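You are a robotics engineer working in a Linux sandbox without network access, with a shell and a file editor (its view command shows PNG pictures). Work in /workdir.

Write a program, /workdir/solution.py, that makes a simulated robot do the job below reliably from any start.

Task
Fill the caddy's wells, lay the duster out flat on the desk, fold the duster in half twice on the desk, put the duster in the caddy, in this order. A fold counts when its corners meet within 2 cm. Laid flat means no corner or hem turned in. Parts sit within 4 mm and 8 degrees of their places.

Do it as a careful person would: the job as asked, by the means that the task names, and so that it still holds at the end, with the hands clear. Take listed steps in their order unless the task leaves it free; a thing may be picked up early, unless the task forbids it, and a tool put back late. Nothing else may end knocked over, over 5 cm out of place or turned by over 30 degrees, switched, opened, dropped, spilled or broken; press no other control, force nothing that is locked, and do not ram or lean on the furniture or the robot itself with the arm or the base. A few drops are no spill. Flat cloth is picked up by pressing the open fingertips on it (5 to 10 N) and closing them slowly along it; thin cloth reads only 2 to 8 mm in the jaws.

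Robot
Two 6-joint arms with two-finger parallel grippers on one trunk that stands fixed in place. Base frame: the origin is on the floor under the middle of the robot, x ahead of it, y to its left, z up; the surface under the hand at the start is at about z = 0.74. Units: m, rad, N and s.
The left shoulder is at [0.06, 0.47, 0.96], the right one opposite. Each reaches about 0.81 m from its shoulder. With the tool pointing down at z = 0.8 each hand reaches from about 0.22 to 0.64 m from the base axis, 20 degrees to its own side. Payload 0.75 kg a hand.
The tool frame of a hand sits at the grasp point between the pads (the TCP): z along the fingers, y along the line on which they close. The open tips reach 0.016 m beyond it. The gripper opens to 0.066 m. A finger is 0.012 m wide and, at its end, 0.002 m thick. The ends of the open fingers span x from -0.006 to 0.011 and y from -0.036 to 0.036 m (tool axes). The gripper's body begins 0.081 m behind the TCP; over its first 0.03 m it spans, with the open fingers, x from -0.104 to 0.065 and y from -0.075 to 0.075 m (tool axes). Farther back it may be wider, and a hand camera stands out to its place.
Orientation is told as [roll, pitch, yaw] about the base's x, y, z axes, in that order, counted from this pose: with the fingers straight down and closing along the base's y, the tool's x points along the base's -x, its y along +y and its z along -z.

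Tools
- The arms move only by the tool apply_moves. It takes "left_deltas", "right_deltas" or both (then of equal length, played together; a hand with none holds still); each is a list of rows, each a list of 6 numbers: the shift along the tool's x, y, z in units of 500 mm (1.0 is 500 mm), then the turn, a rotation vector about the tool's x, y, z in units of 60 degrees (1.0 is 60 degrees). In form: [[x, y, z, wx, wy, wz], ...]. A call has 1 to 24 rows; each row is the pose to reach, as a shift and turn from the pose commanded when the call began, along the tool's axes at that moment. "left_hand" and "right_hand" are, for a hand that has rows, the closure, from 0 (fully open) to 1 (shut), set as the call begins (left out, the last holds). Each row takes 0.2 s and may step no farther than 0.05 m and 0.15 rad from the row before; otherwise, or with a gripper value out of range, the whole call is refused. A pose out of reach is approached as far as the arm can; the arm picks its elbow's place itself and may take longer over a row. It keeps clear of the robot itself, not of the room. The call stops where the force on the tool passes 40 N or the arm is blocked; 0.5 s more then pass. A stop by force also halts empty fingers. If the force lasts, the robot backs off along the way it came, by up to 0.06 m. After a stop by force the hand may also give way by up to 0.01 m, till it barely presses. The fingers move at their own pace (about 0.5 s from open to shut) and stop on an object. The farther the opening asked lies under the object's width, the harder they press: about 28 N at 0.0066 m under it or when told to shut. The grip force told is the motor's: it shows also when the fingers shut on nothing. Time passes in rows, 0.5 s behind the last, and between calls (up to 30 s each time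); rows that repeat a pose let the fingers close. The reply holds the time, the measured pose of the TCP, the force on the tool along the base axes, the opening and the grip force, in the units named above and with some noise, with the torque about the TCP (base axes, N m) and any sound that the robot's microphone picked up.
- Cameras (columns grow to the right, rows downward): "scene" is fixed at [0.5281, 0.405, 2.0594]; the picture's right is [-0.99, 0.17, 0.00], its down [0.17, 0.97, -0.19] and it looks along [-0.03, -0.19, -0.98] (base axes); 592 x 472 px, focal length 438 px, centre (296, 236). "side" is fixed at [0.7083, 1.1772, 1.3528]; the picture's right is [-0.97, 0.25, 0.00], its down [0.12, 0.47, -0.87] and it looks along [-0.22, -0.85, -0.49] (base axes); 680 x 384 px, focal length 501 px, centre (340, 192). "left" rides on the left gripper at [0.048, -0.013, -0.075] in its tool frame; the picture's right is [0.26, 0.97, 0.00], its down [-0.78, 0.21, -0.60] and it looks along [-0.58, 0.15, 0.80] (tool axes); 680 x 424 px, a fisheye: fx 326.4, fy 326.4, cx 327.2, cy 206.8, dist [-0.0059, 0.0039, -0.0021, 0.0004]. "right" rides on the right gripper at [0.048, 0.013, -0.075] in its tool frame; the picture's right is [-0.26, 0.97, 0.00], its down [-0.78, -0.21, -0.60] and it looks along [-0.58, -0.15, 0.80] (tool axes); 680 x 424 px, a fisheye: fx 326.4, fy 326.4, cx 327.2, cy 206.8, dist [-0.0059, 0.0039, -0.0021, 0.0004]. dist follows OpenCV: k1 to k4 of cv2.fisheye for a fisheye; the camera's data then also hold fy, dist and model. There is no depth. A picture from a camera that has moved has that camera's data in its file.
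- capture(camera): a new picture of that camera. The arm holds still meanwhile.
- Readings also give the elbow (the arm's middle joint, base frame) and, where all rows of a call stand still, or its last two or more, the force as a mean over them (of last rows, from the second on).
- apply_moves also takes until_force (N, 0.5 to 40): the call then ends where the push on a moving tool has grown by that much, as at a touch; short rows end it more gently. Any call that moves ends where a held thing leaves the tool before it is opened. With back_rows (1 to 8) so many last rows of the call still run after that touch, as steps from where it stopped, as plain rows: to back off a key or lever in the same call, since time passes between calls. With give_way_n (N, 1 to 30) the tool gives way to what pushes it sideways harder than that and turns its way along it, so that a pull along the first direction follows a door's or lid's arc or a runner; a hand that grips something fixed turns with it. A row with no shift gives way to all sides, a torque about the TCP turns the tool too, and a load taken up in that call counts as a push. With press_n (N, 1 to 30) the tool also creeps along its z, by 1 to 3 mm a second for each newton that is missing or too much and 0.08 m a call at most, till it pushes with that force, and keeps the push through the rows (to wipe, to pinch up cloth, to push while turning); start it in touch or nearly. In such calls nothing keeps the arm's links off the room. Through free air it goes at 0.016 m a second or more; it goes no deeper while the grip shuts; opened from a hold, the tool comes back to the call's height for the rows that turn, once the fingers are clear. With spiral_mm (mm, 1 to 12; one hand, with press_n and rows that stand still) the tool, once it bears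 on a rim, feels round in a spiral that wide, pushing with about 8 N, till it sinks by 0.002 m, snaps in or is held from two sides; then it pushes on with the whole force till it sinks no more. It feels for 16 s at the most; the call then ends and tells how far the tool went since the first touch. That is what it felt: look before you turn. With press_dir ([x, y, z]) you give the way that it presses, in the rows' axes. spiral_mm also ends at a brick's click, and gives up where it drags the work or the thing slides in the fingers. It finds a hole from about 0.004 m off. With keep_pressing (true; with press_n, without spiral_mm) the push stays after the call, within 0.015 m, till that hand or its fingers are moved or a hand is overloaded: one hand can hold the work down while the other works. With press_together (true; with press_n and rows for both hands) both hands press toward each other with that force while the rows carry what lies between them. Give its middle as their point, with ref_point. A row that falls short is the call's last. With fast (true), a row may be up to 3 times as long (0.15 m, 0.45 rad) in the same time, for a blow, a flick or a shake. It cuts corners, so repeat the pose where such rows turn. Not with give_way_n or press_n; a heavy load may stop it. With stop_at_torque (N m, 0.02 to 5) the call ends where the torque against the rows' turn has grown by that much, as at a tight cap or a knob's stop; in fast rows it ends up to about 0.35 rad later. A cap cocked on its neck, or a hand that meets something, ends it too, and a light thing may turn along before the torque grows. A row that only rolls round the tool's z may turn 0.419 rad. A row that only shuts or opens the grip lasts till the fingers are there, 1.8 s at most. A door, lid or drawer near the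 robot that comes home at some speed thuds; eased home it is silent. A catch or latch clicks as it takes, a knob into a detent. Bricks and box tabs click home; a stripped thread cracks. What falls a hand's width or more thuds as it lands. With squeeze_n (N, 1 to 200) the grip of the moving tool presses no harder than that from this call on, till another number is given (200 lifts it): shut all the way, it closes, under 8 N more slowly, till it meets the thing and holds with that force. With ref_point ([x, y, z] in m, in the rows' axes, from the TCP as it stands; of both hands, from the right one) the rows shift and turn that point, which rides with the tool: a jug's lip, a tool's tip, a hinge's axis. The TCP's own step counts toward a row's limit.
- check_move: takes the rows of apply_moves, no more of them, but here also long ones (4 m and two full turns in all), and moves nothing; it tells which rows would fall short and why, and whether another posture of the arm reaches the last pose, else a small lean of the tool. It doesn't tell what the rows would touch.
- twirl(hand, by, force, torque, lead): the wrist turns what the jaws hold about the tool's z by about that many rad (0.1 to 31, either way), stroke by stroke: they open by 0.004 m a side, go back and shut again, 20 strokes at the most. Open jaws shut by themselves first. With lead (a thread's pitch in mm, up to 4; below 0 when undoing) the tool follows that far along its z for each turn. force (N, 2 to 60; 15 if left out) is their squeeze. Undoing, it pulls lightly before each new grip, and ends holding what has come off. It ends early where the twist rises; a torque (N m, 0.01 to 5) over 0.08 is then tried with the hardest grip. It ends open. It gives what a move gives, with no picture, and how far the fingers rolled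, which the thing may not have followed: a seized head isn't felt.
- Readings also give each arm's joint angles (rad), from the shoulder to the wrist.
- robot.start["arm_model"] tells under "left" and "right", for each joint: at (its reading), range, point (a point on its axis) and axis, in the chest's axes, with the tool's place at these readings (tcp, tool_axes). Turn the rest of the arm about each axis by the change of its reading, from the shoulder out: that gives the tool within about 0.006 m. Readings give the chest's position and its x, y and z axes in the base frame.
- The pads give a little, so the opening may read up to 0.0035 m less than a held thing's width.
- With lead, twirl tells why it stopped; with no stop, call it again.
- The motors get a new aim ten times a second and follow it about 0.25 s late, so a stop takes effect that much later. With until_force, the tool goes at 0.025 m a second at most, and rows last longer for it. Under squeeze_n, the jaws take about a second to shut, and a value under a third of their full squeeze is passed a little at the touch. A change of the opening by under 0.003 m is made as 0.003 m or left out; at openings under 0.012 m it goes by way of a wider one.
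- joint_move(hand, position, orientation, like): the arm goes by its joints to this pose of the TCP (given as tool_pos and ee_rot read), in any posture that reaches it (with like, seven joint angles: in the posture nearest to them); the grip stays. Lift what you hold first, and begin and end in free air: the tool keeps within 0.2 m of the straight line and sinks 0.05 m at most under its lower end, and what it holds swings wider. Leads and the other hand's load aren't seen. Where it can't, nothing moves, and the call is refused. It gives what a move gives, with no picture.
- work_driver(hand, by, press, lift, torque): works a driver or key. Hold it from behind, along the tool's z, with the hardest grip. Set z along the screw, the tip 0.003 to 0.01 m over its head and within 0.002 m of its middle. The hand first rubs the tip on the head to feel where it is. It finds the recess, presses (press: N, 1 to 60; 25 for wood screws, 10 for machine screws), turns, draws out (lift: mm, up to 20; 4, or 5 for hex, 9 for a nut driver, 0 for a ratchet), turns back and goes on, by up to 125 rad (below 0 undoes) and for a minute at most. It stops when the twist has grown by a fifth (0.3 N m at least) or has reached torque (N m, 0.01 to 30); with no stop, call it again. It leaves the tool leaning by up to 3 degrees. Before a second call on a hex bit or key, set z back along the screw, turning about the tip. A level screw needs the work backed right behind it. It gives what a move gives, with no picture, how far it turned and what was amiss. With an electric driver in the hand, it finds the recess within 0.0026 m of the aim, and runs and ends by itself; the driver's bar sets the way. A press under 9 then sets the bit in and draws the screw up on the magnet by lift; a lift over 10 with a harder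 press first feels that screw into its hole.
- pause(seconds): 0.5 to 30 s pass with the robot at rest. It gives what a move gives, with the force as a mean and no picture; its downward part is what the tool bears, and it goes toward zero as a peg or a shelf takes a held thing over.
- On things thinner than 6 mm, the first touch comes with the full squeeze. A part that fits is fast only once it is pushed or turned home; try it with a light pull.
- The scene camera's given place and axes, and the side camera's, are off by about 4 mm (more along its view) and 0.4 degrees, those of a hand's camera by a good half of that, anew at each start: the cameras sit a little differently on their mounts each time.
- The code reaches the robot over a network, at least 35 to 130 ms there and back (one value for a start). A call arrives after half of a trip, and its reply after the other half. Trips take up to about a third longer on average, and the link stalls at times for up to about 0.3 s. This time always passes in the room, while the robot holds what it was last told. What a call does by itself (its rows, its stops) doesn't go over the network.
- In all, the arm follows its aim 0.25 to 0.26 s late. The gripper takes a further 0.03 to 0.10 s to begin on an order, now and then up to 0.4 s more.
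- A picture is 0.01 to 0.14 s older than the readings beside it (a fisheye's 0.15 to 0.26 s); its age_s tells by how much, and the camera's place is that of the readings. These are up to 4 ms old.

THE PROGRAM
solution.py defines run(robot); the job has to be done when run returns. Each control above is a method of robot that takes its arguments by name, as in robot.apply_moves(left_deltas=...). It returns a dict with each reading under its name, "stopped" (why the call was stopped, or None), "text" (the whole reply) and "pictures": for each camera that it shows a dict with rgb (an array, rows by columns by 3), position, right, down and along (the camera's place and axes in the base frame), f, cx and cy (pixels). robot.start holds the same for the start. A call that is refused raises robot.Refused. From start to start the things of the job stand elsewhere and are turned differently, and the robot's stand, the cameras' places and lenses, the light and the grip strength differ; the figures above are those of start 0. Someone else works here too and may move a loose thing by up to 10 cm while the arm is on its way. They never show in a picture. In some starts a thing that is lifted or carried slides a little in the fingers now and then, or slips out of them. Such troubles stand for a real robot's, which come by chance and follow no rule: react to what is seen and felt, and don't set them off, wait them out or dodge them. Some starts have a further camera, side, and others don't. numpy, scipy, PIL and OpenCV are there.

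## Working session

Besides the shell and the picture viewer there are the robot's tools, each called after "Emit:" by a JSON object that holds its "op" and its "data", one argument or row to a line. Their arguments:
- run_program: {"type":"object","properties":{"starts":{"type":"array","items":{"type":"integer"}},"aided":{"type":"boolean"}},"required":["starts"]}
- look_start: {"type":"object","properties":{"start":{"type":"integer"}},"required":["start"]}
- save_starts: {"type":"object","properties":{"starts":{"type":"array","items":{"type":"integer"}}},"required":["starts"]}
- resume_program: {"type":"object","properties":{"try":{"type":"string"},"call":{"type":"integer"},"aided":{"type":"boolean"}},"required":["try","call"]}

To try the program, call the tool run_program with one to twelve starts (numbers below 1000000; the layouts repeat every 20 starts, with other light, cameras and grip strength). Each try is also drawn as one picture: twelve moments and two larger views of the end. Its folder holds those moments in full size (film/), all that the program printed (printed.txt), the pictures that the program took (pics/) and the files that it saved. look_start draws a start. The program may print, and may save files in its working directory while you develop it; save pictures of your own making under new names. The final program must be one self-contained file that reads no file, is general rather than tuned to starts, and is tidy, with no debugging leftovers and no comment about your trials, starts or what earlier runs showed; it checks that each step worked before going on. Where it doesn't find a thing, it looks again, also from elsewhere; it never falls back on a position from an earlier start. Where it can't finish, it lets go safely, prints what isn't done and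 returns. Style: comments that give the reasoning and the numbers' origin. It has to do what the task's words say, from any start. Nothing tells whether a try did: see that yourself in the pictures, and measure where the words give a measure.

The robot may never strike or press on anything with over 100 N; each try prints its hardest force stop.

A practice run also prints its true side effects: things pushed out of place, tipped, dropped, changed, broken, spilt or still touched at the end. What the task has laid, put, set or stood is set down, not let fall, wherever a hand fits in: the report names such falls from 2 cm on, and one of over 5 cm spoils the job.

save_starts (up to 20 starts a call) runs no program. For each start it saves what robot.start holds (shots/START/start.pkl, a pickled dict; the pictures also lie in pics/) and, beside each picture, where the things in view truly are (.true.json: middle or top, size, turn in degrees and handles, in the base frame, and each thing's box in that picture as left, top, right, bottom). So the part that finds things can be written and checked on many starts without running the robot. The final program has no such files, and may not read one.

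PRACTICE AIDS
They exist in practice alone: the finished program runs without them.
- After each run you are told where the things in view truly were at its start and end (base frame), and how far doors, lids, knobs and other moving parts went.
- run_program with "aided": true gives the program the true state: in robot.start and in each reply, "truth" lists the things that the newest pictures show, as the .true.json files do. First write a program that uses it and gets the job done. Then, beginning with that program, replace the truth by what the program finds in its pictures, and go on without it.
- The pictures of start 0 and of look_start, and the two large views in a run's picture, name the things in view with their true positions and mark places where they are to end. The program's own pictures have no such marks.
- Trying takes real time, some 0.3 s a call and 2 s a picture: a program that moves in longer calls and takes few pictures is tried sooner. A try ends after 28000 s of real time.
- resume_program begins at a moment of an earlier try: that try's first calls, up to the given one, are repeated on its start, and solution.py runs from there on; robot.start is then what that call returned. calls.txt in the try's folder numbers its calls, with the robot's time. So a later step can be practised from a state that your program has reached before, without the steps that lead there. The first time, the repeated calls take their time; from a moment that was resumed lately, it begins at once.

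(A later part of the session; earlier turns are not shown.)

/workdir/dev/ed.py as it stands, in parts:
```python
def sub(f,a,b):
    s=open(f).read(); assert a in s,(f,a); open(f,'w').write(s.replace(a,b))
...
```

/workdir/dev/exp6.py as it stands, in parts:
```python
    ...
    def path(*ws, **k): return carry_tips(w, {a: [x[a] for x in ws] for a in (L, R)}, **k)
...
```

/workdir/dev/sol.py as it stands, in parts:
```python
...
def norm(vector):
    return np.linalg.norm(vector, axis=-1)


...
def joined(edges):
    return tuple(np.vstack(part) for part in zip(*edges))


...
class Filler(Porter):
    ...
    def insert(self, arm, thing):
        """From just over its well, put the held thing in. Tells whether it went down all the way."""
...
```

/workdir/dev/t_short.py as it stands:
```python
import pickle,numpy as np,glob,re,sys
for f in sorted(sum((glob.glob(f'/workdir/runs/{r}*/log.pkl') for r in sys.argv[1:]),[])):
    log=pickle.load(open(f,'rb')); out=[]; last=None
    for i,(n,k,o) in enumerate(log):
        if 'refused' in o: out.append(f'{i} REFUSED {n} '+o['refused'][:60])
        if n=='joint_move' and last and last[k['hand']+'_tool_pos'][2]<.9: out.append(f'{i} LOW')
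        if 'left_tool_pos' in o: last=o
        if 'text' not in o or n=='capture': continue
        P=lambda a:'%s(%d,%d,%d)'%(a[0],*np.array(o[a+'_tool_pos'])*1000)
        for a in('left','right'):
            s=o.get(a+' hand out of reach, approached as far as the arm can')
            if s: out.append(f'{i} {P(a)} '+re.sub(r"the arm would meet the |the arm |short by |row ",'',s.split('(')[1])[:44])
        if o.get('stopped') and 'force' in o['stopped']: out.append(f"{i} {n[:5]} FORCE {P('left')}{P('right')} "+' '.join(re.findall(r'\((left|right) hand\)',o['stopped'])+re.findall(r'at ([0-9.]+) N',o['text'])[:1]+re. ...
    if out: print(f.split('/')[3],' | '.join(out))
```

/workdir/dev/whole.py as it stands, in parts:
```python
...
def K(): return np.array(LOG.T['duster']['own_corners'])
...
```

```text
451   551s F2 ok max 25 (-3,-3) (12,-9) (-5,1) (-4,10) (158,161,162,156) 7 VAR 0.04 0.3 0.019
460   562s -- P455 P460
  [call 585 stopped: in row 1 (right hand): the force on the tool passed its limit ]
604   794s FLAT TOSS MISS@476 26 |0.28 drag 4 |0.30 drag 6 |0.30 TOSS 6 |0.39 drag 3 |0.45 drag 3 |0.74 far 5/5 O |0.70 near 2/4 I |0.98a0.981 slide(48,0) |1.00 a1.009
633   835s F1 ok (6,9) (-7,8) (155,318,152,320) 2/2 c(1,-1) c(-1,1)
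658   873s F2 ok max 127 (-13,-32) (-7,-39) (31,82) (-11,-10) (163,154,152,160) slide(7,96) (6,10) (-8,9) 2 VAR 0.02 0.7 0.019
667   884s -- P662 P667
765  1050s FLAT TOSS 4 |0.28 drag 3 |0.33 drag 4 |0.49 far 6/4 O |0.98a0.985 slide(34,0) |0.98a0.985 near 5/3 O |1.00 a1.002
796  1092s F1 ok (11,7) (-2,8) (152,318,155,322) 7/5 c(1,-1) c(-1,-1)
822  1131s F2 ok max 25 (-7,0) (5,-7) (7,-7) (-5,15) (158,155,149,165) slide(12,94) (12,7) (-2,9) 6 VAR 0.04 0.7 0.019
831  1143s -- P826 P831
1001  1428s FLAT TOSS 8 |0.30 drag 3 |0.30 drag MISS@876 26 |0.31 TOSS 10 |0.28 drag 6 |0.29 drag 4 |0.31 TOSS 8 |0.30 drag 2 |0.34 far 4/5 O |0.54 near 4/5 O slide(30,-4) |0.98 a1.005
1031  1470s F1 ok (10,11) (-6,13) (148,317,155,323) 5/8 c(3,0) c(0,9)
1056  1508s F2 ok max 21 (-3,1) (9,-9) (-4,-1) (-2,9) (158,154,158,161) slide(8,110) (10,11) (-5,12) 6 VAR 0.04 0.3 0.026
1065  1519s -- P1060 P1065
1175  1721s FLAT TOSS 8 |0.41 near 4/7 O |0.47 near 2/4 I |0.86 near 3/6 O |0.98a0.980 near 5/5 O slide(31,-2) |1.00 a1.011
1203  1760s F1 ok (17,14) (-8,20) (149,316,155,327) 6/7 c(3,1) c(0,8)
1225  1792s F1 ok (16,15) (-8,15) (154,315,154,321) slide(16,103) (17,14) (-8,20) MISS@1222 26
1242  1816s F2 BAD max 243 (6,-53) (22,-62) (12,-58) (-40,173) None 2 VAR 0.06 0.7 0.019
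1255  1831s F2 BAD max 243 (6,-53) (22,-62) (12,-58) (-40,173) None P1246 P1251
1255  1831s -- STOWED False
1299  1872s END (-2,2,2) max 243 (6,-53) (22,-62) (12,-58) (-40,173) [caddy(178,7,-129) s (1,-5,-1)]

start 338: the program ran to its end; ended at 1688 s after 1123 calls; force stops 1, the hardest at 40 N; side effects: none; picture: runs/031_start338/film.png
truly, at the start (base frame, m): caddy middle [0.591, 0.066, 0.76], turned 112.0 degrees; polish bottle middle [0.284, -0.068, 0.797], turned 121.0 degrees; pot brush middle [0.307, -0.238, 0.776], turned -111.0 degrees; pumice block middle [0.354, 0.134, 0.775], turned 35.0 degrees; dry sponge middle [0.296, 0.003, 0.782], turned -100.0 degrees; duster middle [0.468, 0.536, 0.766], its own corners [[0.588, 0.486, 0.757], [0.544, 0.588, 0.743], [0.38, 0.527, 0.743], [0.45, 0.396, 0.759]], 26% lying open; desk top [0.599, 0.29, 0.74], turned 90.0 degrees; caddy top [0.623, 0.079, 0.745], turned 112.0 degrees
truly, at the end (base frame, m): caddy middle [0.585, 0.057, 0.76], turned 113.0 degrees; polish bottle middle [0.528, -0.071, 0.802], turned -136.0 degrees; pot brush middle [0.5, -0.009, 0.781], turned -113.0 degrees; pumice block middle [0.474, 0.052, 0.78], turned 113.0 degrees; dry sponge middle [0.451, 0.108, 0.787], turned -67.0 degrees; duster middle [0.609, 0.083, 0.758], its own corners [[0.513, 0.133, 0.761], [0.509, 0.115, 0.769], [0.506, 0.122, 0.748], [0.521, 0.135, 0.755]], 27% lying open; desk top [0.599, 0.29, 0.74], turned 90.0 degrees; caddy top [0.617, 0.07, 0.745], turned 113.0 degrees
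191   230s FILL [caddy(-59,-160,0) s (-5,-5,0)] pot0/3 dry8/4 pol0/3 pum>desk0/1 pum17/4
  [call 249 stopped: in row 2 (right hand): the force on the tool passed its limit ]
324   446s FLAT [caddy(-60,-140,-20) s (0,-4,0)] |0.26 drag 3 |0.56 far 4/3 O |0.95 slide(40,0) |0.96 drag 3 slide(36,-154) |1.00a1.004 far 4/4 O |0.93 near 4/3 I |0.98 a0.992
354   488s F1 ok (6,8) (-15,17) (154,315,154,322) 3/4 c(-3,3) c(-2,3)
378   523s F1 BAD (7,9) (3,14) None slide(4,72) (7,9) (-15,17) 2 GIVEUP@373 [0.0]
468   680s FLAT TOSS 7 |0.37 far 6/3 O |0.47 near 5/4 O |0.58 drag 3 |0.77 drag 3 |0.99a0.987 slide(66,0) |1.00 a0.993
495   719s F1 ok (12,5) (-1,9) (151,316,154,319) 4/7 c(-1,3) c(-1,6)
520   756s F2 ok max 16 (-4,-1) (7,-6) (-2,-1) (-1,8) (158,153,151,158) slide(8,72) (12,6) (-1,10) 7 VAR 0.06 0.3 0.019
529   768s -- P524 P529
592   877s FLAT TOSS 6 |0.34 near 4/5 O |0.96 near 3/4 I |0.99 a0.998
621   917s F1 ok (14,9) (-6,18) (152,316,154,323) 3/4 c(-1,3) c(-2,3)
646   954s F2 ok max 34 (-11,-4) (3,-16) (10,17) (-3,3) (153,158,155,158) slide(13,72) (14,9) (-7,17) 4 VAR 0.02 0.3 0.019
655   966s -- P650 P655
674   998s FLAT TOSS 8 |0.28 drag
674   998s -- no hand can take hold of the duster
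791  1206s FLAT TOSS 5 |0.37 far MISS@694 39/39 O |0.37 drag 3 |0.44 drag 3 |0.98a0.974 slide(103,0) |1.00a1.002 near 5/4 O |0.80 near 4/6 O |0.99a0.990 near 4/3 I |1.00 a0.992
820  1247s F1 ok (12,10) (-5,18) (153,318,153,322) 3/3 c(-1,4) c(-2,3)
845  1284s F2 ok max 24 (-4,0) (9,-9) (-2,-3) (-3,11) (156,153,156,162) slide(9,73) (13,10) (-4,18) 7 VAR 0.02 0.3 0.026
854  1296s -- P849 P854
963  1479s FLAT TOSS 5 |0.35 drag 5 |0.36 drag 4 |0.46 near 3/11 O |0.93 near 3/3 I |0.98a0.981 near 3/3 O |1.00 a0.999
991  1519s F1 ok (20,7) (2,11) (151,316,158,322) 8/6 c(-1,4) c(0,2)
1015  1555s F2 ok max 23 (-6,1) (12,-7) (-2,-1) (-5,8) (153,157,156,160) slide(14,70) (20,8) (1,11) 5 VAR 0.02 0.3 0.026
1028  1571s F2 ok max 23 (-6,1) (12,-7) (-2,-1) (-5,8) (153,156,157,161) P1019 P1024
1037  1590s F2 ok max 23 (-7,0) (12,-7) (-1,-2) (-5,8) (154,156,158,160) slide(70,-237)
1052  1614s -- 9 STOW True True (16,3) top 49 STOWED True
1123  1688s END (-6,-9,0) max 23 (-6,4) (9,-9) (1,-7) (-3,11) [caddy(113,288,18) s s s (4,7,0)]
```

```bash
cd /workdir && cp -r src dev/src_031 && cat > dev/t_f3.py <<'E'
import re,glob,sys,numpy as np
np.set_printoptions(precision=1,suppress=True,linewidth=200)
rows=[];F1=[]
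P=lambda s:[list(map(int,m.split(','))) for m in re.findall(r'\((-?\d+,-?\d+)\)',s)]
for f in sorted(glob.glob('/workdir/runs/%s*/printed.txt'%sys.argv[1])):
    for l in open(f):
        if ' F1 ok' in l and 'slide' not in l and 'MISS' not in l: f1=np.ravel(P(l)[:2]); F1.append(f1)
        if ' F2 ' in l and 'VAR' in l:
            v=[float(x) for x in l.split('VAR')[1].split() if re.match(r'^-?[\d.]+$',x)]; k=np.array(P(l)[:4]); rows.append((v,k,f1,'MISS' in l))
F1=np.array(F1); print('F1',len(F1),F1.mean(0),F1.std(0))
mx=lambda k:np.linalg.norm(k[:,None]-k,axis=2).max()
V=np.array([r[0] for r in rows]);K=np.array([r[1] for r in rows],float);G=np.array([mx(k)<60 for k in K]);f=np.array([r[2] for r in rows])
D=(K[:,2]+K[:,3]-K[:,0]-K[:,1])/2;A=K[:,1]-K[:,0];B=K[:,3]-K[:,2]
def show(t,m):
    g=m&G; c=np.array([mx(k-np.array([0,0,1,1])[:,None]*D[g].mean(0)) for k in K[g]])
    print(t,'n',m.sum(),'gross',(m&~G).sum(),'D',D[g].mean(0),D[g].std(0),'A',A[g].mean(0),A[g].std(0),'B',B[g].mean(0),B[g].std(0),'max %.1f centred %.1f ok %d%%'%(np.mean([mx(k) for k in K[g]]),c.mean(),100*(c<=20).mean()))
show('all',np.ones(len(V),bool))
for j in range(V.shape[1]):
    for x in np.unique(V[:,j]): show('v%d=%g'%(j,x),V[:,j]==x)
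X=np.c_[np.ones(G.sum()),(f-f[G].mean(0))[G]]
for n,Y in (('D',D),('A',A),('B',B)):
    c=np.linalg.lstsq(X,Y[G],rcond=None)[0]; print(n,(c.T*[1,10,10,10,10]).round(1).tolist(),'res',(Y[G]-X@c).std(0))
E
python3 dev/t_f3.py 031; cat src/47_things.py | sed -n '/^class/,$p'
```

```text
F1 50 [11.1  8.3 -5.  13.2] [4.8 2.6 4.8 3.2]
all n 47 gross 6 D [-4.1  8.7] [7.1 4.8] A [10.9 -8.1] [5.2 2.6] B [0.6 9. ] [6.9 6. ] max 22.4 centred 18.2 ok 75%
v0=0.02 n 16 gross 2 D [-5.1 10.8] [4.9 6.9] A [11.9 -8.8] [2.4 2.4] B [-0.6  8.1] [5.8 7.5] max 24.8 centred 18.1 ok 71%
v0=0.04 n 15 gross 0 D [-2.3  7.4] [10.1  2.7] A [11.4 -8.3] [3.2 1.8] B [0.2 9.3] [6.1 4.2] max 21.5 centred 18.1 ok 86%
v0=0.06 n 16 gross 4 D [-5.   7.9] [3.4 2.8] A [ 9.1 -7. ] [8.2 3.2] B [2.3 9.7] [8.4 6. ] max 20.9 centred 17.9 ok 66%
v1=0.3 n 26 gross 1 D [-3.8  7.6] [8.7 4.4] A [10.8 -7.6] [6.3 2.7] B [0.2 9.2] [6.5 6.4] max 22.3 centred 18.8 ok 72%
v1=0.7 n 21 gross 5 D [-4.5 10.5] [3.5 4.9] A [10.9 -8.8] [2.5 2.3] B [1.2 8.7] [7.3 5.3] max 22.6 centred 17.1 ok 75%
v2=0.019 n 26 gross 6 D [-1.9  8.8] [9.  3.8] A [ 9.2 -7.1] [6.4 2.8] B [-1.3  8.7] [8.5 7.4] max 22.4 centred 18.6 ok 65%
v2=0.026 n 21 gross 0 D [-6.2  8.6] [3.6 5.6] A [12.5 -9. ] [3. 2.] B [2.3 9.3] [4.2 4.4] max 22.5 centred 17.7 ok 80%
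D [[-4.1, -0.6, -0.4, -6.5, -2.7], [8.7, -3.2, 3.6, 3.3, 5.2]] res [6.4 4.6]
A [[10.9, 9.1, 2.3, 0.8, 0.9], [-8.1, -0.9, -6.7, 0.9, -0.8]] res [1.2 1.4]
B [[0.6, -2.4, 1.7, -3.9, 3.8], [9.0, 0.7, -1.2, -0.4, -10.3]] res [6.1 5.2]
class Thing(Solid):
    """Parts are (colour, points of a convex body), the one that is easiest to find first."""

    def __init__(self, name, size, hold, parts=None, colour=None):
        super().__init__(None, size, parts is not None)
        self.name, self.hold = name, hold   # hold: how high above its foot it is gripped
        self.parts = parts or [(colour, block(size))]
        self.points = np.vstack([points for _, points in self.parts])
        self.is_grey = colour == "grey"
        self.squash = np.ones(3)
        self.in_well = self.at_rest = False
        self.failures = 0                   # how often it was taken up in vain
        self.held = self.held_width = None  # its pose in the tool's frame, and the opening on it

    def outlines(self, where, eye):
        return [silhouette(carry(where, points * self.squash), eye) for _, points in self.parts]

    def open_outlines(self, where, shot):
        """Its parts' outlines, without what runs over another part or is down in the well."""
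        edges = self.outlines(where, shot.pose[:3, 3])
        rings = [shot.project(points).astype(np.float32) for points, _, _ in edges]
        for k, (colour, _) in enumerate(self.parts):
            shows = edges[k][0][:, 2] > (RIM_Z + 0.002 if self.in_well else 0)
            if len(edges) == 2 and colour != "blue":
                shows &= [cv2.pointPolygonTest(rings[1 - k], pixel.tolist(), True) < -1
                          for pixel in rings[k]]
            edges[k] = tuple(part[shows] for part in edges[k])
        return edges

    def filling(self, where):
        return carry(where, lattice(self.size * (-0.5, -0.5, 0), self.size * (0.5, 0.5, 1), 0.015)
                     if not self.is_round else self.points[::4])

    def rests(self):
        """The ways in which it can stand or lie on a level top, standing first."""
        tips = [np.eye(3), about_y(np.pi / 2)] + [turn([np.pi / 2, 0, 0])] * (not self.is_round)
        for k, tip in enumerate(tips):
            yaws = np.arange(0, 2 * np.pi if self.is_round else np.pi, np.pi / 16)
            for yaw in yaws[:1] if self.is_round and k == 0 else yaws:
                axes = about_z(yaw) @ tip
                yield pose(-UP * (self.points @ axes[2]).min(), axes), k == 0

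    def spots(self, shot, desk):
        """Where the scene camera sees patches of its colour on the desk, the likeliest first."""
        colour, points = self.parts[0]
        z = DESK_Z + points[:, 2].mean()
        plan = Plan(desk[:2] - DESK_SIZE / 2 - 0.03, desk[:2] + DESK_SIZE / 2 + 0.03, 0.003)
        if colour == "grey":
            # Shadows are grey, too, but they lie beside something dark or coloured. In the caddy
            # it shows as a gap in the teal.
            plain = (np.hypot(shot.teal, shot.yellow) < 0.04).astype(np.uint8)
            dark = cv2.morphologyEx(shot.white, cv2.MORPH_BLACKHAT, disc(11)) / 0.2
            image = np.maximum(np.minimum(dark, 1) * cv2.erode(plain, disc(3)), cv2.morphologyEx(
                cv2.morphologyEx(plain, cv2.MORPH_OPEN, disc(3)), cv2.MORPH_TOPHAT, disc(14))
                * (cv2.blur(shot.teal, (31, 31)) > 0.13))
        else:
            image = likeness(shot, colour)
        counts = (shot.hidden == 0) & (cv2.dilate(shot.yellow, disc(6)) < 0.38)
        if colour in ("grey", "tan"):       # as are the steel table and the floor
            rows, columns = np.indices(image.shape)
            behind = shot.on_plane(np.dstack([columns, rows]), DESK_Z)[..., :2]
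            counts &= (np.abs(behind - desk[:2]) < DESK_SIZE / 2 - 0.008).all(-1)
        image = cv2.GaussianBlur(plan.view(shot, (image * counts).astype(np.float32), z), (0, 0), 3)
        found = []
        while image.max() > 0.15 and len(found) < 4:
            near = norm(plan.xy - plan.xy[np.unravel_index(image.argmax(), image.shape)]) < 0.04
            found.append(np.r_[plan.xy[near & (image > 0.6 * image.max())].mean(0), z])
            image[near] = 0
        return found

    def search(self, shot, point, floor, reach=0.03):
        """Try all rests on a top at height floor, at all shifts about the sight line to a point."""
        tries = []
        images = [np.minimum(likeness(shot, colour), 1) for colour, _ in self.parts]
        # In a shadow the desk is as grey as the pumice, but a shadow has no sharp edges.
        steps = cv2.morphologyEx(cv2.morphologyEx(shot.light, cv2.MORPH_GRADIENT, disc(1)), cv2.MORPH_TOPHAT, disc(4))
        sharp = cv2.dilate(np.minimum(steps / 0.04, 1), disc(2))
        shifts = lattice((-reach, -reach, 0), (reach, reach, 0), 0.003)
        for rest, stands in self.rests():
            key = carry(rest, self.parts[0][1].mean(0))
            where = shifted(rest, np.r_[point[:2] - key[:2], floor])
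            score = np.zeros(len(shifts))
            for image, (points, _, inward) in zip(images, self.open_outlines(where, shot)):
                if not len(points):
                    continue
                places = points[::2] + shifts[:, None]
                inside, outside = (shot.project(places + side * inward[::2]) for side in (0.003, -0.003))
                rise = np.clip(sample(image, inside) - sample(image, outside), -0.2, 0.4)
                if self.is_grey:
                    rise = 0.3 * rise + (0.3 * sample(sharp, (inside + outside) / 2) - 0.1) * (sample(image, inside) > 0.15)
                score += np.where(sample(shot.hidden, outside, 1, nearest=True), 0.05, rise).sum(1)
            tries.append((score.max(), shifted(where, shifts[score.argmax()]), stands))
        tries.sort(key=lambda entry: -entry[0])
        tries = [entry for entry in tries if entry[2]][:6] + [entry for entry in tries if not entry[2]][:6]
        fits = [(*self.fit_resting(shot, where, 6), stands) for _, where, stands in tries]
        return max(fits, key=lambda fit: fit[1] + 0.05 * fit[2])[:2]

    def fit_resting(self, shot, where, reach):
        middle = pose(carry(where, UP * self.size[2] / 2))
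        where, share = self.fit(shot, where, middle, (0.01, 0.01, 0.001, 0.002, 0.002, 0.3), reach, or_fall=self.is_grey)
        if self.is_grey:                    # any block has such edges, but the others have colours
            inside = shot.project(carry(where, lattice(self.size * (-0.3, -0.3, 0.1), self.size * (0.3, 0.3, 0.9), 0.006)))
            share *= np.mean(np.hypot(sample(shot.teal, inside), sample(shot.yellow, inside)) < 0.08) ** 3
        return where, share

    def fit(self, shot, where, pivot, spread, reach, least=0.07, or_fall=False):
        """Fit a pose to the picture, shifting and turning it by about spread in the pivot's axes.

        Gives the pose and the share of the outline in view that the picture bears out.
        """
        images = [likeness(shot, colour) for colour, _ in self.parts]
        change, stiff = np.zeros(6), np.diag(1 / np.square(spread))
        spans = [span for span in (30, 20, 12, 6, 4, 3) if span <= reach]
        for span in spans[:1] + spans + spans[-1:]:
            moved = pivot @ nudge(change) @ inverse(pivot) @ where
            found, shares = [], []
            for image, edge in zip(images, self.open_outlines(moved, shot)):
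                if not len(edge[0]):
                    continue
                good, pixels, across = shot.crossings(image, edge, span, least, or_fall=or_fall)
                found.append((edge[0][good], pixels[good], across[good]))
                shares.append(good.sum() / max(shot.shows(edge[0]).sum(), 20))
            points, pixels, across = joined(found)
            if len(points) < 8:
                return where, 0.0
            local = carry(inverse(pivot @ nudge(change)), points)
            misfits = [((shot.project(carry(pivot @ nudge(change + step), local)) - pixels) * across).sum(1)
                       for step in np.vstack([np.zeros(6), 1e-5 * np.eye(6)])]
            misfit, slope = misfits[0], (np.array(misfits[1:]) - misfits[0]).T / 1e-5
            step = np.zeros(6)
            for _ in range(4):              # weighted as in Survey.fit
                weight = 1 / (1 + ((misfit + slope @ step) / (span / 3)) ** 2) / 1.5 ** 2
                step = -np.linalg.solve(stiff + slope.T @ (slope * weight[:, None]),
                                        slope.T @ (weight * misfit) + stiff @ change)
            change = change + step
        return pivot @ nudge(change) @ inverse(pivot) @ where, 0.7 * shares[0] + 0.3 * shares[-1]


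def the_things():
    """Their measures were taken from close pictures. The short ones come first, so that the
    hand doesn't have to work beside the tall ones."""
    return [Thing("pumice block", (0.0254, 0.0454, 0.07), 0.058, colour="grey"),
            Thing("pot brush", (0.05, 0.05, 0.073), 0.059,
                  [("tan", turned((0.0255, 0), (0.0252, 0.032), (0.014, 0.043))),
                   ("tan", turned((0.012, 0.042), (0.0163, 0.052), (0.0163, 0.066), (0.009, 0.0735)))]),
            Thing("dry sponge", (0.03, 0.055, 0.085), 0.066, colour="sponge"),
            Thing("polish bottle", (0.038, 0.038, 0.114), 0.072,
                  [("blue", turned((0.012, 0.097), (0.012, 0.114))),
                   ("white", turned((0.018, 0), (0.019, 0.002), (0.019, 0.084), (0.017, 0.09), (0.011, 0.097)))])]
```

```bash
cd /workdir && cat src/65_fill.py
```

```text
# ---------------------------------------------------------------------------------------------
# Filling the wells. They leave only 1.2 mm of play and have no chamfer, so each thing is lined up
# in the picture of the hand that holds it.
# ---------------------------------------------------------------------------------------------
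BEFORE = pose(-UP * 0.06)                   # the last look before a grasp is from here


class Filler(Porter):
    def examine(self, thing, point):
        """Look closely at a spot. If the thing is there, note how it stands or lies."""
        arm = min(self.body.arms, key=lambda arm: norm(point - arm.shoulder) + 0.25 * (arm is self.left))
        in_tray = np.all(np.abs(carry(inverse(on_desk(self.survey.caddy)), point)[:2]) < CADDY_SIZE[:2] / 2)
        thing.pose = None
        for back, yaw in ((0.07, 0.0), (0.0, 0.8)):
            shot = self.look(arm, np.r_[point[:2], RIM_Z], back, 0.23, yaw, 12, in_tray)
            if norm(point[:2] - self.well(thing)[:2, 3]) < 0.03 and self.seated(thing, shot):
                return True
            where, share = thing.search(shot, point, DESK_Z + CADDY_FLOOR * in_tray)
            if share > 0.68:
                thing.pose, thing.at_rest = where, True
            if share > 0.68 or share < 0.3:
                break
        return thing.pose is not None

    def take_stock(self):
        """See where everything is, and look closely at what isn't where it was."""
        shot = self.overview()
        for thing in self.things:
            if thing.in_well:
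                continue
            spots = thing.spots(shot, self.survey.desk)
            if thing.pose is not None:
                last = carry(thing.pose, thing.parts[0][1].mean(0))
                if any(norm((spot - last)[:2]) < 0.025 for spot in spots[:2]) and thing.at_rest:
                    continue
                spots.insert(1, last)
            if not any(self.examine(thing, spot) for spot in spots) and not self.hunt(thing):
                raise Trouble(f"the {thing.name} isn't to be seen")

    def hunt(self, thing):
        """Search the desk with the hands' cameras."""
        for arm, x, y in ((self.right, 0.4, -0.4), (self.right, 0.4, -0.1), (self.right, 0.65, -0.25),
                          (self.left, 0.45, 0.15), (self.left, 0.5, 0.45)):
            shot = self.look(arm, np.array([x, y, DESK_Z]), 0.08, 0.42, 0.0)
            if any(self.examine(thing, spot) for spot in thing.spots(shot, self.survey.desk)[:2]):
                return True
            self.park(self.left, self.right)
        return False

    def grasps(self, thing, arm, leans):
        """(cost, grasp in the thing's frame, width there) of all that this arm can do now."""
        solids, found = self.obstacles(thing), []
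        for yaw in np.arange(0, 2 * np.pi, np.pi / 12 if thing.is_round else np.pi / 2):
            width = 2 * thing.parts[-1][1][:, 0].max() if thing.is_round else abs(
                left_of(toward(yaw))) @ thing.size[:2]
            points = hand_points(min(width + 0.026, FULL_OPENING))
            for lean, back in itertools.product(leans, (0, 0.008)):
                grasp = pose(UP * thing.hold, tool_axes(yaw, lean)) @ pose(-UP * back)
                hand = thing.pose @ grasp
                way = [shifted(hand @ BEFORE, UP * 0.03), hand @ BEFORE, between(hand @ BEFORE, hand, 0.5),
                       hand, shifted(hand, UP * 0.03), shifted(hand, UP * 0.06)]
                if hand[2, 2] > -0.45 or abs(hand[2, 1]) > 0.3 or not arm.reaches(*way):
                    continue
                room = min(clearance(points, way, solids), clearance(HAND_BODY, way, [thing, DESK]),
                           clearance(points, [hand], [DESK]) + 0.005)
                if room > 0.005:
                    # After a failure the costs are shuffled, so that another grasp is tried.
                    shuffle = 0.4 * thing.failures * np.sin(7 * len(found) + thing.failures)
                    found.append((self.strain(arm, hand, room) + 0.5 * abs(lean) + 30 * back
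                                  + 10 * width + shuffle, grasp, width))
        return sorted(found, key=lambda entry: entry[0])

    @staticmethod
    def strain(arm, hand, room):
        """A pose costs the more, the tighter the room, the straighter the elbow and the farther the
        wrist is rolled."""
        joints = arm.solve(hand)
        return max(0.02 - room, 0) * 40 + max(0.75 - joints[2], 0) + 0.05 * joints[5] ** 2

    def way_between(self, arm, thing, grasp, hand, goal, least=0.01):
        """The lowest clear way for a held thing: if it slips out, it doesn't fall far."""
        points = np.vstack([hand_points(0.04), thing.filling(inverse(grasp))])
        for z in (RIM_Z + 0.018, 0.84, 0.88):
            ends = [arm.over(end, z + end[2, 3] - thing.filling(end @ inverse(grasp))[:, 2].min())
                    for end in (hand, goal)]
            if ends[0] is None or ends[1] is None:
                return None
            way = arm.arc(*ends, step=0.025)
            if clearance(points, way, self.obstacles(thing) + [DESK]) > least:
                return line(hand, ends[0], 0.015) + way + line(ends[1], goal, 0.02)
        return None

    def plan_move(self, thing, goals, leans):
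        """The cheapest (arm, grasp, width, goal) that takes a thing to one of the (cost, pose)."""
        solids, plans = self.obstacles(thing), []
        for arm in self.body.arms:
            near = [(cost, goal) for cost, goal in goals if norm((goal[:3, 3] - arm.shoulder)[:2]) < 0.76]
            for cost, grasp, width in self.grasps(thing, arm, leans)[:40] if near else []:
                if plans and cost > min(plan[0] for plan in plans) + 0.2:
                    break
                for extra, goal in near:
                    way = [shifted(goal @ grasp, UP * z) for z in (0.05, 0.025, 0)]
                    if arm.reaches(*way):
                        room = min(clearance(hand_points(width + 0.012), way, solids) + 0.006,
                                   clearance(HAND_BODY, way, solids + [DESK]))
                        if room > 0.005:
                            plans.append((cost + extra + self.strain(arm, way[-1], room), arm, grasp, width, goal))
        for _, arm, grasp, width, goal in sorted(plans, key=lambda plan: plan[0])[:30]:
            if self.way_between(arm, thing, grasp, thing.pose @ grasp, shifted(goal @ grasp, UP * 0.05)):
                return arm, grasp, width, goal
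        return None

    def plan_to_well(self, thing, leans):
        yaws = np.arange(0, 2 * np.pi, np.pi / 12 if thing.is_round else np.pi)
        return self.plan_move(thing, [(0, twisted(self.well(thing), yaw)) for yaw in yaws], leans)

    def plan_to_desk(self, thing):
        """To a free spot in easy reach of the right hand, clear of where the caddy may turn."""
        desk = self.survey.desk
        spots = lattice((0.29, -0.6, DESK_Z), (0.56, 0.06, DESK_Z), 0.03)
        room = np.min([solid.distance(spots + UP * 0.02) for solid in self.others(thing)]
                      + [norm(spots[:, :2] - self.survey.caddy[:2]) - 0.21,
                         (DESK_SIZE / 2 - np.abs(spots[:, :2] - desk[:2])).min(1) + 0.02]
                      + [norm(spots[:, None, :2] - self.cloth.points).min(1)] * self.cloth.found, 0)
        out = norm((spots - self.right.shoulder)[:, :2])
        costs = 3 * norm(spots - thing.pose[:3, 3]) + 30 * np.maximum(0.09 - room, 0)
        costs[(room < 0.055) | (out < 0.3) | (out > EASY_REACH - 0.02)] = np.inf
        best = [k for k in np.argsort(costs) if np.isfinite(costs[k])]
        return self.plan_move(thing, [(costs[k], pose(spots[k], about_z(yaw))) for k in best[:6] + best[6::5]
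                                      for yaw in np.arange(0, 2 * np.pi, np.pi / 4)],
                              np.arange(-1.2, 1.3, 0.15))

    def pick(self, arm, thing, grasp, width):
        """Tells whether the thing is in the fingers."""
        self.body.grip({arm: min(width + 0.026, FULL_OPENING)})
        self.travel(arm, thing.pose @ grasp @ BEFORE)
        for before in (True, False):
            shot = self.survey.shoot(arm)
            shot.hide(self.others(thing))
            where, share = thing.fit_resting(shot, thing.pose, 30 if before else 12)
            moved = gap(where, thing.pose)[0]
            if share < 0.55 or not arm.reaches(where @ grasp):
                thing.pose = None
                return False
            # The play in the gears shifts camera and fingers alike, so aim by the picture.
            thing.pose, aim = where, arm.pose @ inverse(self.survey.hand(shot)) @ where @ grasp
            if before and moved > 0.004:
                self.body.go({arm: aim @ BEFORE})
            self.body.settle({arm: aim}, 0.0015, 2, step=0.02)
        self.body.grip({arm: 0}, rows=2, squeeze_n=200)
        if thing.name == "dry sponge":
            thing.squash = 1 + np.abs(grasp[:3, 1]).round() * (arm.width / width - 1)
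        thing.held, thing.held_width, thing.at_rest = inverse(grasp), arm.width, False
        return arm.width > 0.3 * width

    def see_held(self, arm, thing, shot):
        """Where the held thing is. It may have slid or swung between the pads."""
        if arm.width < 0.5 * thing.held_width:
            return None
        shot.hide(self.others(thing))
        hand, best = self.survey.hand(shot), (None, 0.45)
        for slide, swing in [(0, 0)] + list(itertools.product((0, 0.008, 0.018, 0.03), (0, 0.2, -0.2))):
            where, share = thing.fit(shot, hand @ nudge([0, 0, slide, 0, swing, 0]) @ thing.held, hand,
                                     (0.004, 0.002, 0.004, 0.015, 0.05, 0.02), 20, 0.18)
            best = max(best, (where, share), key=lambda fit: fit[1])
            if best[1] > 0.8:
                break
        if best[0] is not None:
            thing.pose, thing.held = best[0], inverse(hand) @ best[0]
        return best[0]

    def bring(self, arm, thing, goal):
        """Carry the held thing to a pose. Tells whether it is still in the fingers."""
        grasp = inverse(thing.held)
        way = (self.way_between(arm, thing, grasp, arm.pose, goal @ grasp)
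               or self.way_between(arm, thing, grasp, arm.pose, goal @ grasp, 0.0))
        stopped = self.body.follow({arm: way}, rest=1) if way else "no way"
        thing.pose = arm.pose @ thing.held
        return not stopped and arm.width > 0.5 * thing.held_width

    def aim_held(self, arm, thing, seen, goal, z):
        """The tool pose that stands the held thing upright over its goal, with its foot at z."""
        spin = heading((seen[:3, :3] @ goal[:3, :3].T)[:2, 0])
        goal = twisted(goal, spin if thing.is_round else np.pi * np.round(spin / np.pi))
        return shifted(goal, UP * (z - goal[2, 3])) @ inverse(seen) @ arm.pose

    def insert(self, arm, thing):
        """From just over its well, put the held thing in. Tells whether it went down all the way."""
        for attempt in range(4):
            for step in range(6):
                shot = self.see_caddy(arm, 0.001 if step else 0.003)
                seen = self.see_held(arm, thing, shot)
                if seen is None or not shot.fitted:
                    return False
                aim = self.aim_held(arm, thing, seen, self.well(thing), RIM_Z + 0.005)
                miss = carry(aim @ inverse(arm.pose), carry(seen, block(thing.size * [0.7, 0.7, 0]))) - carry(
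                    seen, block(thing.size * [0.7, 0.7, 0]))
                if not arm.reaches(aim) or norm(miss).max() > 0.04:
                    return False
                if norm(miss[:, :2]).max() < 0.0006 + 0.0002 * step and norm(miss).max() < 0.004:
                    break
                self.body.sink(arm, aim)
            down = shifted(aim, -UP * 0.016)
            self.body.follow({arm: line(aim, down, 0.004)}, rest=1)
            if arm.pose[2, 3] < down[2, 3] + 0.005:
                thing.in_well = True
                floor = self.aim_held(arm, thing, arm.pose @ thing.held, self.well(thing), DESK_Z + CADDY_FLOOR)
                floor = shifted(down, UP * (floor[2, 3] - down[2, 3] - 0.001))
                self.body.follow({arm: line(down, floor, 0.007)}, rest=1)
                seen = self.see_held(arm, thing, self.survey.shoot(arm))
                if seen is None or seen[2, 3] < DESK_Z + CADDY_FLOOR + 0.012:
                    return True             # if it has left the fingers, it can only have gone down
                thing.in_well = False
            self.body.sink(arm, aim)
        return False

    def release(self, arm, thing, width):
        self.body.grip({arm: min(width + 0.012, FULL_OPENING)}, rows=2)
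        thing.squash = np.ones(3)
        self.rise(arm, arm.pose[2, 3] + 0.06)

    def seated(self, thing, shot):
        """Note whether a hand's picture shows the thing down in its well."""
        shot.hide(self.others(thing))
        thing.in_well, well = True, self.well(thing)
        where, share = thing.fit(shot, well, shifted(well, UP * 0.02), (0.002, 0.002, 0.002, 0.02, 0.02, 0.03), 12)
        thing.in_well = share > 0.6 and gap(where, well)[0] < 0.012
        return thing.in_well

    def set_down(self, arm, thing, width, goal):
        """Stand the held thing on the desk."""
        if self.bring(arm, thing, shifted(goal, UP * 0.015)):
            seen = self.see_held(arm, thing, self.survey.shoot(arm))
            seen = thing.pose if seen is None else seen
            aim = self.aim_held(arm, thing, seen, twisted(goal, heading(seen[:2, 0]) - heading(goal[:2, 0])), DESK_Z)
            self.body.go({arm: shifted(aim, UP * 0.006)}, step=0.01)
            self.body.go({arm: shifted(aim, -UP * 0.002)}, step=0.004, rest=1)
        thing.pose = arm.pose @ thing.held
        self.release(arm, thing, width)

    def move_thing(self, thing, plan, to_well):
        arm, grasp, width, goal = plan
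        stood = thing.pose
        if not self.pick(arm, thing, grasp, width):
            self.release(arm, thing, FULL_OPENING)
        elif not to_well:
            self.set_down(arm, thing, width, goal)
        elif self.bring(arm, thing, shifted(goal, UP * 0.05)) and self.insert(arm, thing):
            self.release(arm, thing, width)
            self.seated(thing, self.see_caddy(arm, 0.002))
        elif arm.width > 0.5 * thing.held_width:
            self.set_down(arm, thing, width, stood)
        else:
            self.release(arm, thing, width)
            thing.pose = None

    def filling_place(self, limit):
        """Where the caddy should stand so that the right hand has no farther than limit to go."""
        def cost_of(places):
            wells = spots_of(places, [WELLS[thing.name][0] for thing in self.things if not thing.in_well])
            out = norm(wells - self.right.shoulder[:2]).max(1)
            return (np.where(out > limit, np.inf, np.maximum(out - EASY_REACH, 0) / 0.04)
                    + np.minimum(self.hindrance(places), 2))
        return self.caddy_goal(cost_of)

    def next_move(self):
        """(thing, plan, whether it goes into its well), or None."""
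        loose = [thing for thing in self.things if not thing.in_well]
        # The hand's camera sees the foot of what it holds only at leans from 0 to about 0.35.
        moves = [(thing, (0, 0.15, 0.3)) for thing in loose]
        # If nothing can go in from where it is, stand aside what hems the caddy in, lies or is far off.
        moves += [(thing, None) for thing in sorted(loose, key=self.off_caddy)
                  if self.off_caddy(thing) < 0.25 or thing.pose[2, 2] < 0.9
                  or norm((thing.pose[:3, 3] - self.right.shoulder)[:2]) > EASY_REACH]
        for thing, leans in moves + [(thing, (-0.15, 0.45, 0.6)) for thing in loose]:
            plan = self.plan_to_well(thing, leans) if leans else self.plan_to_desk(thing)
            if plan:
                return thing, plan, bool(leans)
        return None

    def off_caddy(self, thing):
        return norm(thing.pose[:2, 3] - self.survey.caddy[:2])

    def fill_wells(self):
        limit, placed = EASY_REACH + 0.045, False
        for _ in range(20):
            self.take_stock()
            if all(thing.in_well for thing in self.things):
                return
            goal = None if placed else self.filling_place(limit)
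            if goal is not None:
                placed = True
                if np.any(goal != self.survey.caddy):
                    self.slide_caddy(goal, 0.02)
                    continue
            move = self.next_move()
            if move:
                self.move_thing(*move)
                move[0].failures += not move[0].in_well
            if not move or (move[0].failures % 3 == 2 and not move[0].in_well):
                limit, placed = limit - 0.025, False
        raise Trouble("not all things could be put in their wells")
```

```bash
cd /workdir && python3 - <<'E'
import sys; sys.path.insert(0,'dev')
from ed import *
sub('src/47_things.py',"""            points, pixels, across = joined(found)
            if len(points) < 8:
                return where, 0.0
""","""            if sum(len(points) for points, _, _ in found) < 8:
                return where, 0.0
            points, pixels, across = joined(found)
""")
E
cat dev/t_calls.py dev/rerun.py dev/t_pics.py dev/t_stow.py; python3 dev/t_short.py 031 | cut -c1-220
```

```text
import sys,pickle,numpy as np
log=pickle.load(open(f'/workdir/runs/{sys.argv[1]}/log.pkl','rb'))
for i in range(int(sys.argv[2]),int(sys.argv[3])+1):
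    n,k,o=log[i]
    if 'left_tool_pos' not in o: print(i,n,k,o if 'refused' in o else ''); continue
    s=' '.join('%s %s f%s w%.1f g%.0f'%(a[0],np.round(np.array(o[a+'_tool_pos'])*1000).astype(int).tolist(),np.round(o[a+'_force']).astype(int).tolist(),o[a+'_width']*1000,o[a+'_grip_force']) for a in ('left','right'))
    print(i,n[:7],{a:(len(b) if isinstance(b,list) else b if isinstance(b,str) else round(b,2)) for a,b in k.items() if a not in('position','orientation','like')},s,(o['stopped'] or '')[:70])
# run a try's own program against its log, up to a call; gives the Job as it then was
import sys,pickle,importlib.util,io,contextlib,os,numpy as np
np.set_printoptions(precision=3, suppress=True, linewidth=200)
class Stop(BaseException): pass
class Refused(Exception): pass
def rerun(run,upto,hook=None,quiet=True):
    log=pickle.load(open(f'/workdir/runs/{run}/log.pkl','rb'))
    spec=importlib.util.spec_from_file_location('old',f'/workdir/runs/{run}/solution.py'); m=importlib.util.module_from_spec(spec); sys.modules['old']=m; spec.loader.exec_module(m)
    class R:
        start=log[0][2]; i=0
        def __getattr__(s,n):
            def f(**k):
                s.i+=1
                if s.i>upto: raise Stop
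                assert log[s.i][0]==n,(s.i,n,log[s.i][0])
                if 'refused' in log[s.i][2]: raise Refused(log[s.i][2]['refused'])
                return log[s.i][2]
            return f
    R.Refused=Refused; r=R(); jobs=[]
    init=m.Worker.__init__
    def grab(s,*a): init(s,*a); jobs.append(s)
    m.Worker.__init__=grab; m.pickle=type('P',(),dict(dump=lambda *a:None))
    if hook: hook(m,r)
    os.chdir('/tmp')
    try:
        with contextlib.redirect_stdout(io.StringIO()) if quiet else contextlib.nullcontext(): m.run(r)
    except Stop: pass
    return m,jobs[0],log
import sys,pickle,cv2,numpy as np
sys.path.insert(0,'/workdir/dev')
from mont import mont
# t_pics.py COLS SCALE RUN:call,call ...
ims=[];labs=[]
for a in sys.argv[3:]:
    r,cs=a.split(':'); log=pickle.load(open(f'/workdir/runs/{r}/log.pkl','rb'))
    for c in map(int,cs.split(',')):
        while log[c][0]!='capture': c+=1
        p=log[c][2]['pictures'][log[c][1]['camera']]; ims.append(np.asarray(p['rgb'])[...,::-1].copy()); labs.append(f'{r[-3:]}:{c}')
mont(ims,int(sys.argv[1]),'/tmp/m.png',float(sys.argv[2]),labs)
from t_plan import *
from sol import *
def go(i,place):
    w,T=world(i); w.survey.reset('caddy',place,[1,1,1])
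    for t in w.things: t.in_well=True
    arm=w.right; corners=rectangle((.435,.047),np.array([.157,.157])); caddy=w.survey.caddy
    inward = unit(unit(corners[0] - corners[1]) + unit(corners[2] - corners[1]))
    c, pinch = w.plan_pinch(arm, [(0, Pinch.at_edge(corners[1], inward, 0.05, 4))])
    if not pinch: print('nopinch'); return
    print(place,'pinch yaw %d lean %.2f'%(np.degrees(wrap(pinch.yaw)),pinch.lean))
    middle = carry(on_desk(caddy), [*TRAY_MIDDLE, 0] + np.array([0, 0.005, 0]))[:2]
    for k in range(4):
            way = toward(caddy[2] + np.pi / 4 + k * np.pi / 2)
            spin = heading(-way) - heading(inward)
            end = middle + about_z(spin)[:2, :2] @ (pinch.inner - corners.mean(0))
            yaw = key_of(pinch.hand(0))[3] + spin
            keys = np.array([[*(end - way * to_go), height, yaw, *leaning(way, lean)] for to_go, height, lean in (
                (0.17, 0.235, 0), (0.165, 0.19, 0), (0.1, 0.13, 0.1), (0.025, 0.055, 0.35), (0, 0.025, 0.35),(-0.024, 0.055, 0.35))])
            ways = w.cloth_ways({arm: keys}, {arm: hand_at(keys[0])}, 0.02)
            if not ways: print(' ',k,'noway'); continue
            hands=ways[arm]; room = clearance(hand_points(0.04), hands, w.others() + [STAND])
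            print(' ',k,'way %4d relyaw %.2f swingend %.2f swingstart %.2f room %.3f roll %.2f'%(np.degrees(heading(way)),wrap(yaw - heading(end - arm.shoulder[:2])),gap(hands[-1], hand_at(keys[-1]))[1],np.arccos(-hands[2][2, 2]),room,arm.solve(hands[-1])[5]))
go(18,[.611,-.234,np.radians(182)]); go(0,[.618,-.328,np.radians(158)]); go(1,[.503,-.334,0]); go(10,[.605,-.375,np.radians(39)])
031_start320 482 apply FORCE l(411,226,1056)r(391,12,1070) right 40 | 914 apply FORCE l(583,257,768)r(575,-10,766) right 40
031_start322 281 apply FORCE l(587,260,770)r(579,-6,768) right 40
031_start324 220 apply FORCE l(585,250,768)r(581,-17,766) right 40
031_start329 572 apply FORCE l(595,269,758)r(330,141,764) right 40 | 601 apply FORCE l(244,247,1076)r(241,2,1075) right 40
031_start337 585 apply FORCE l(578,276,760)r(330,138,760) right 40
031_start338 249 apply FORCE l(586,283,765)r(577,19,765) right 40
```

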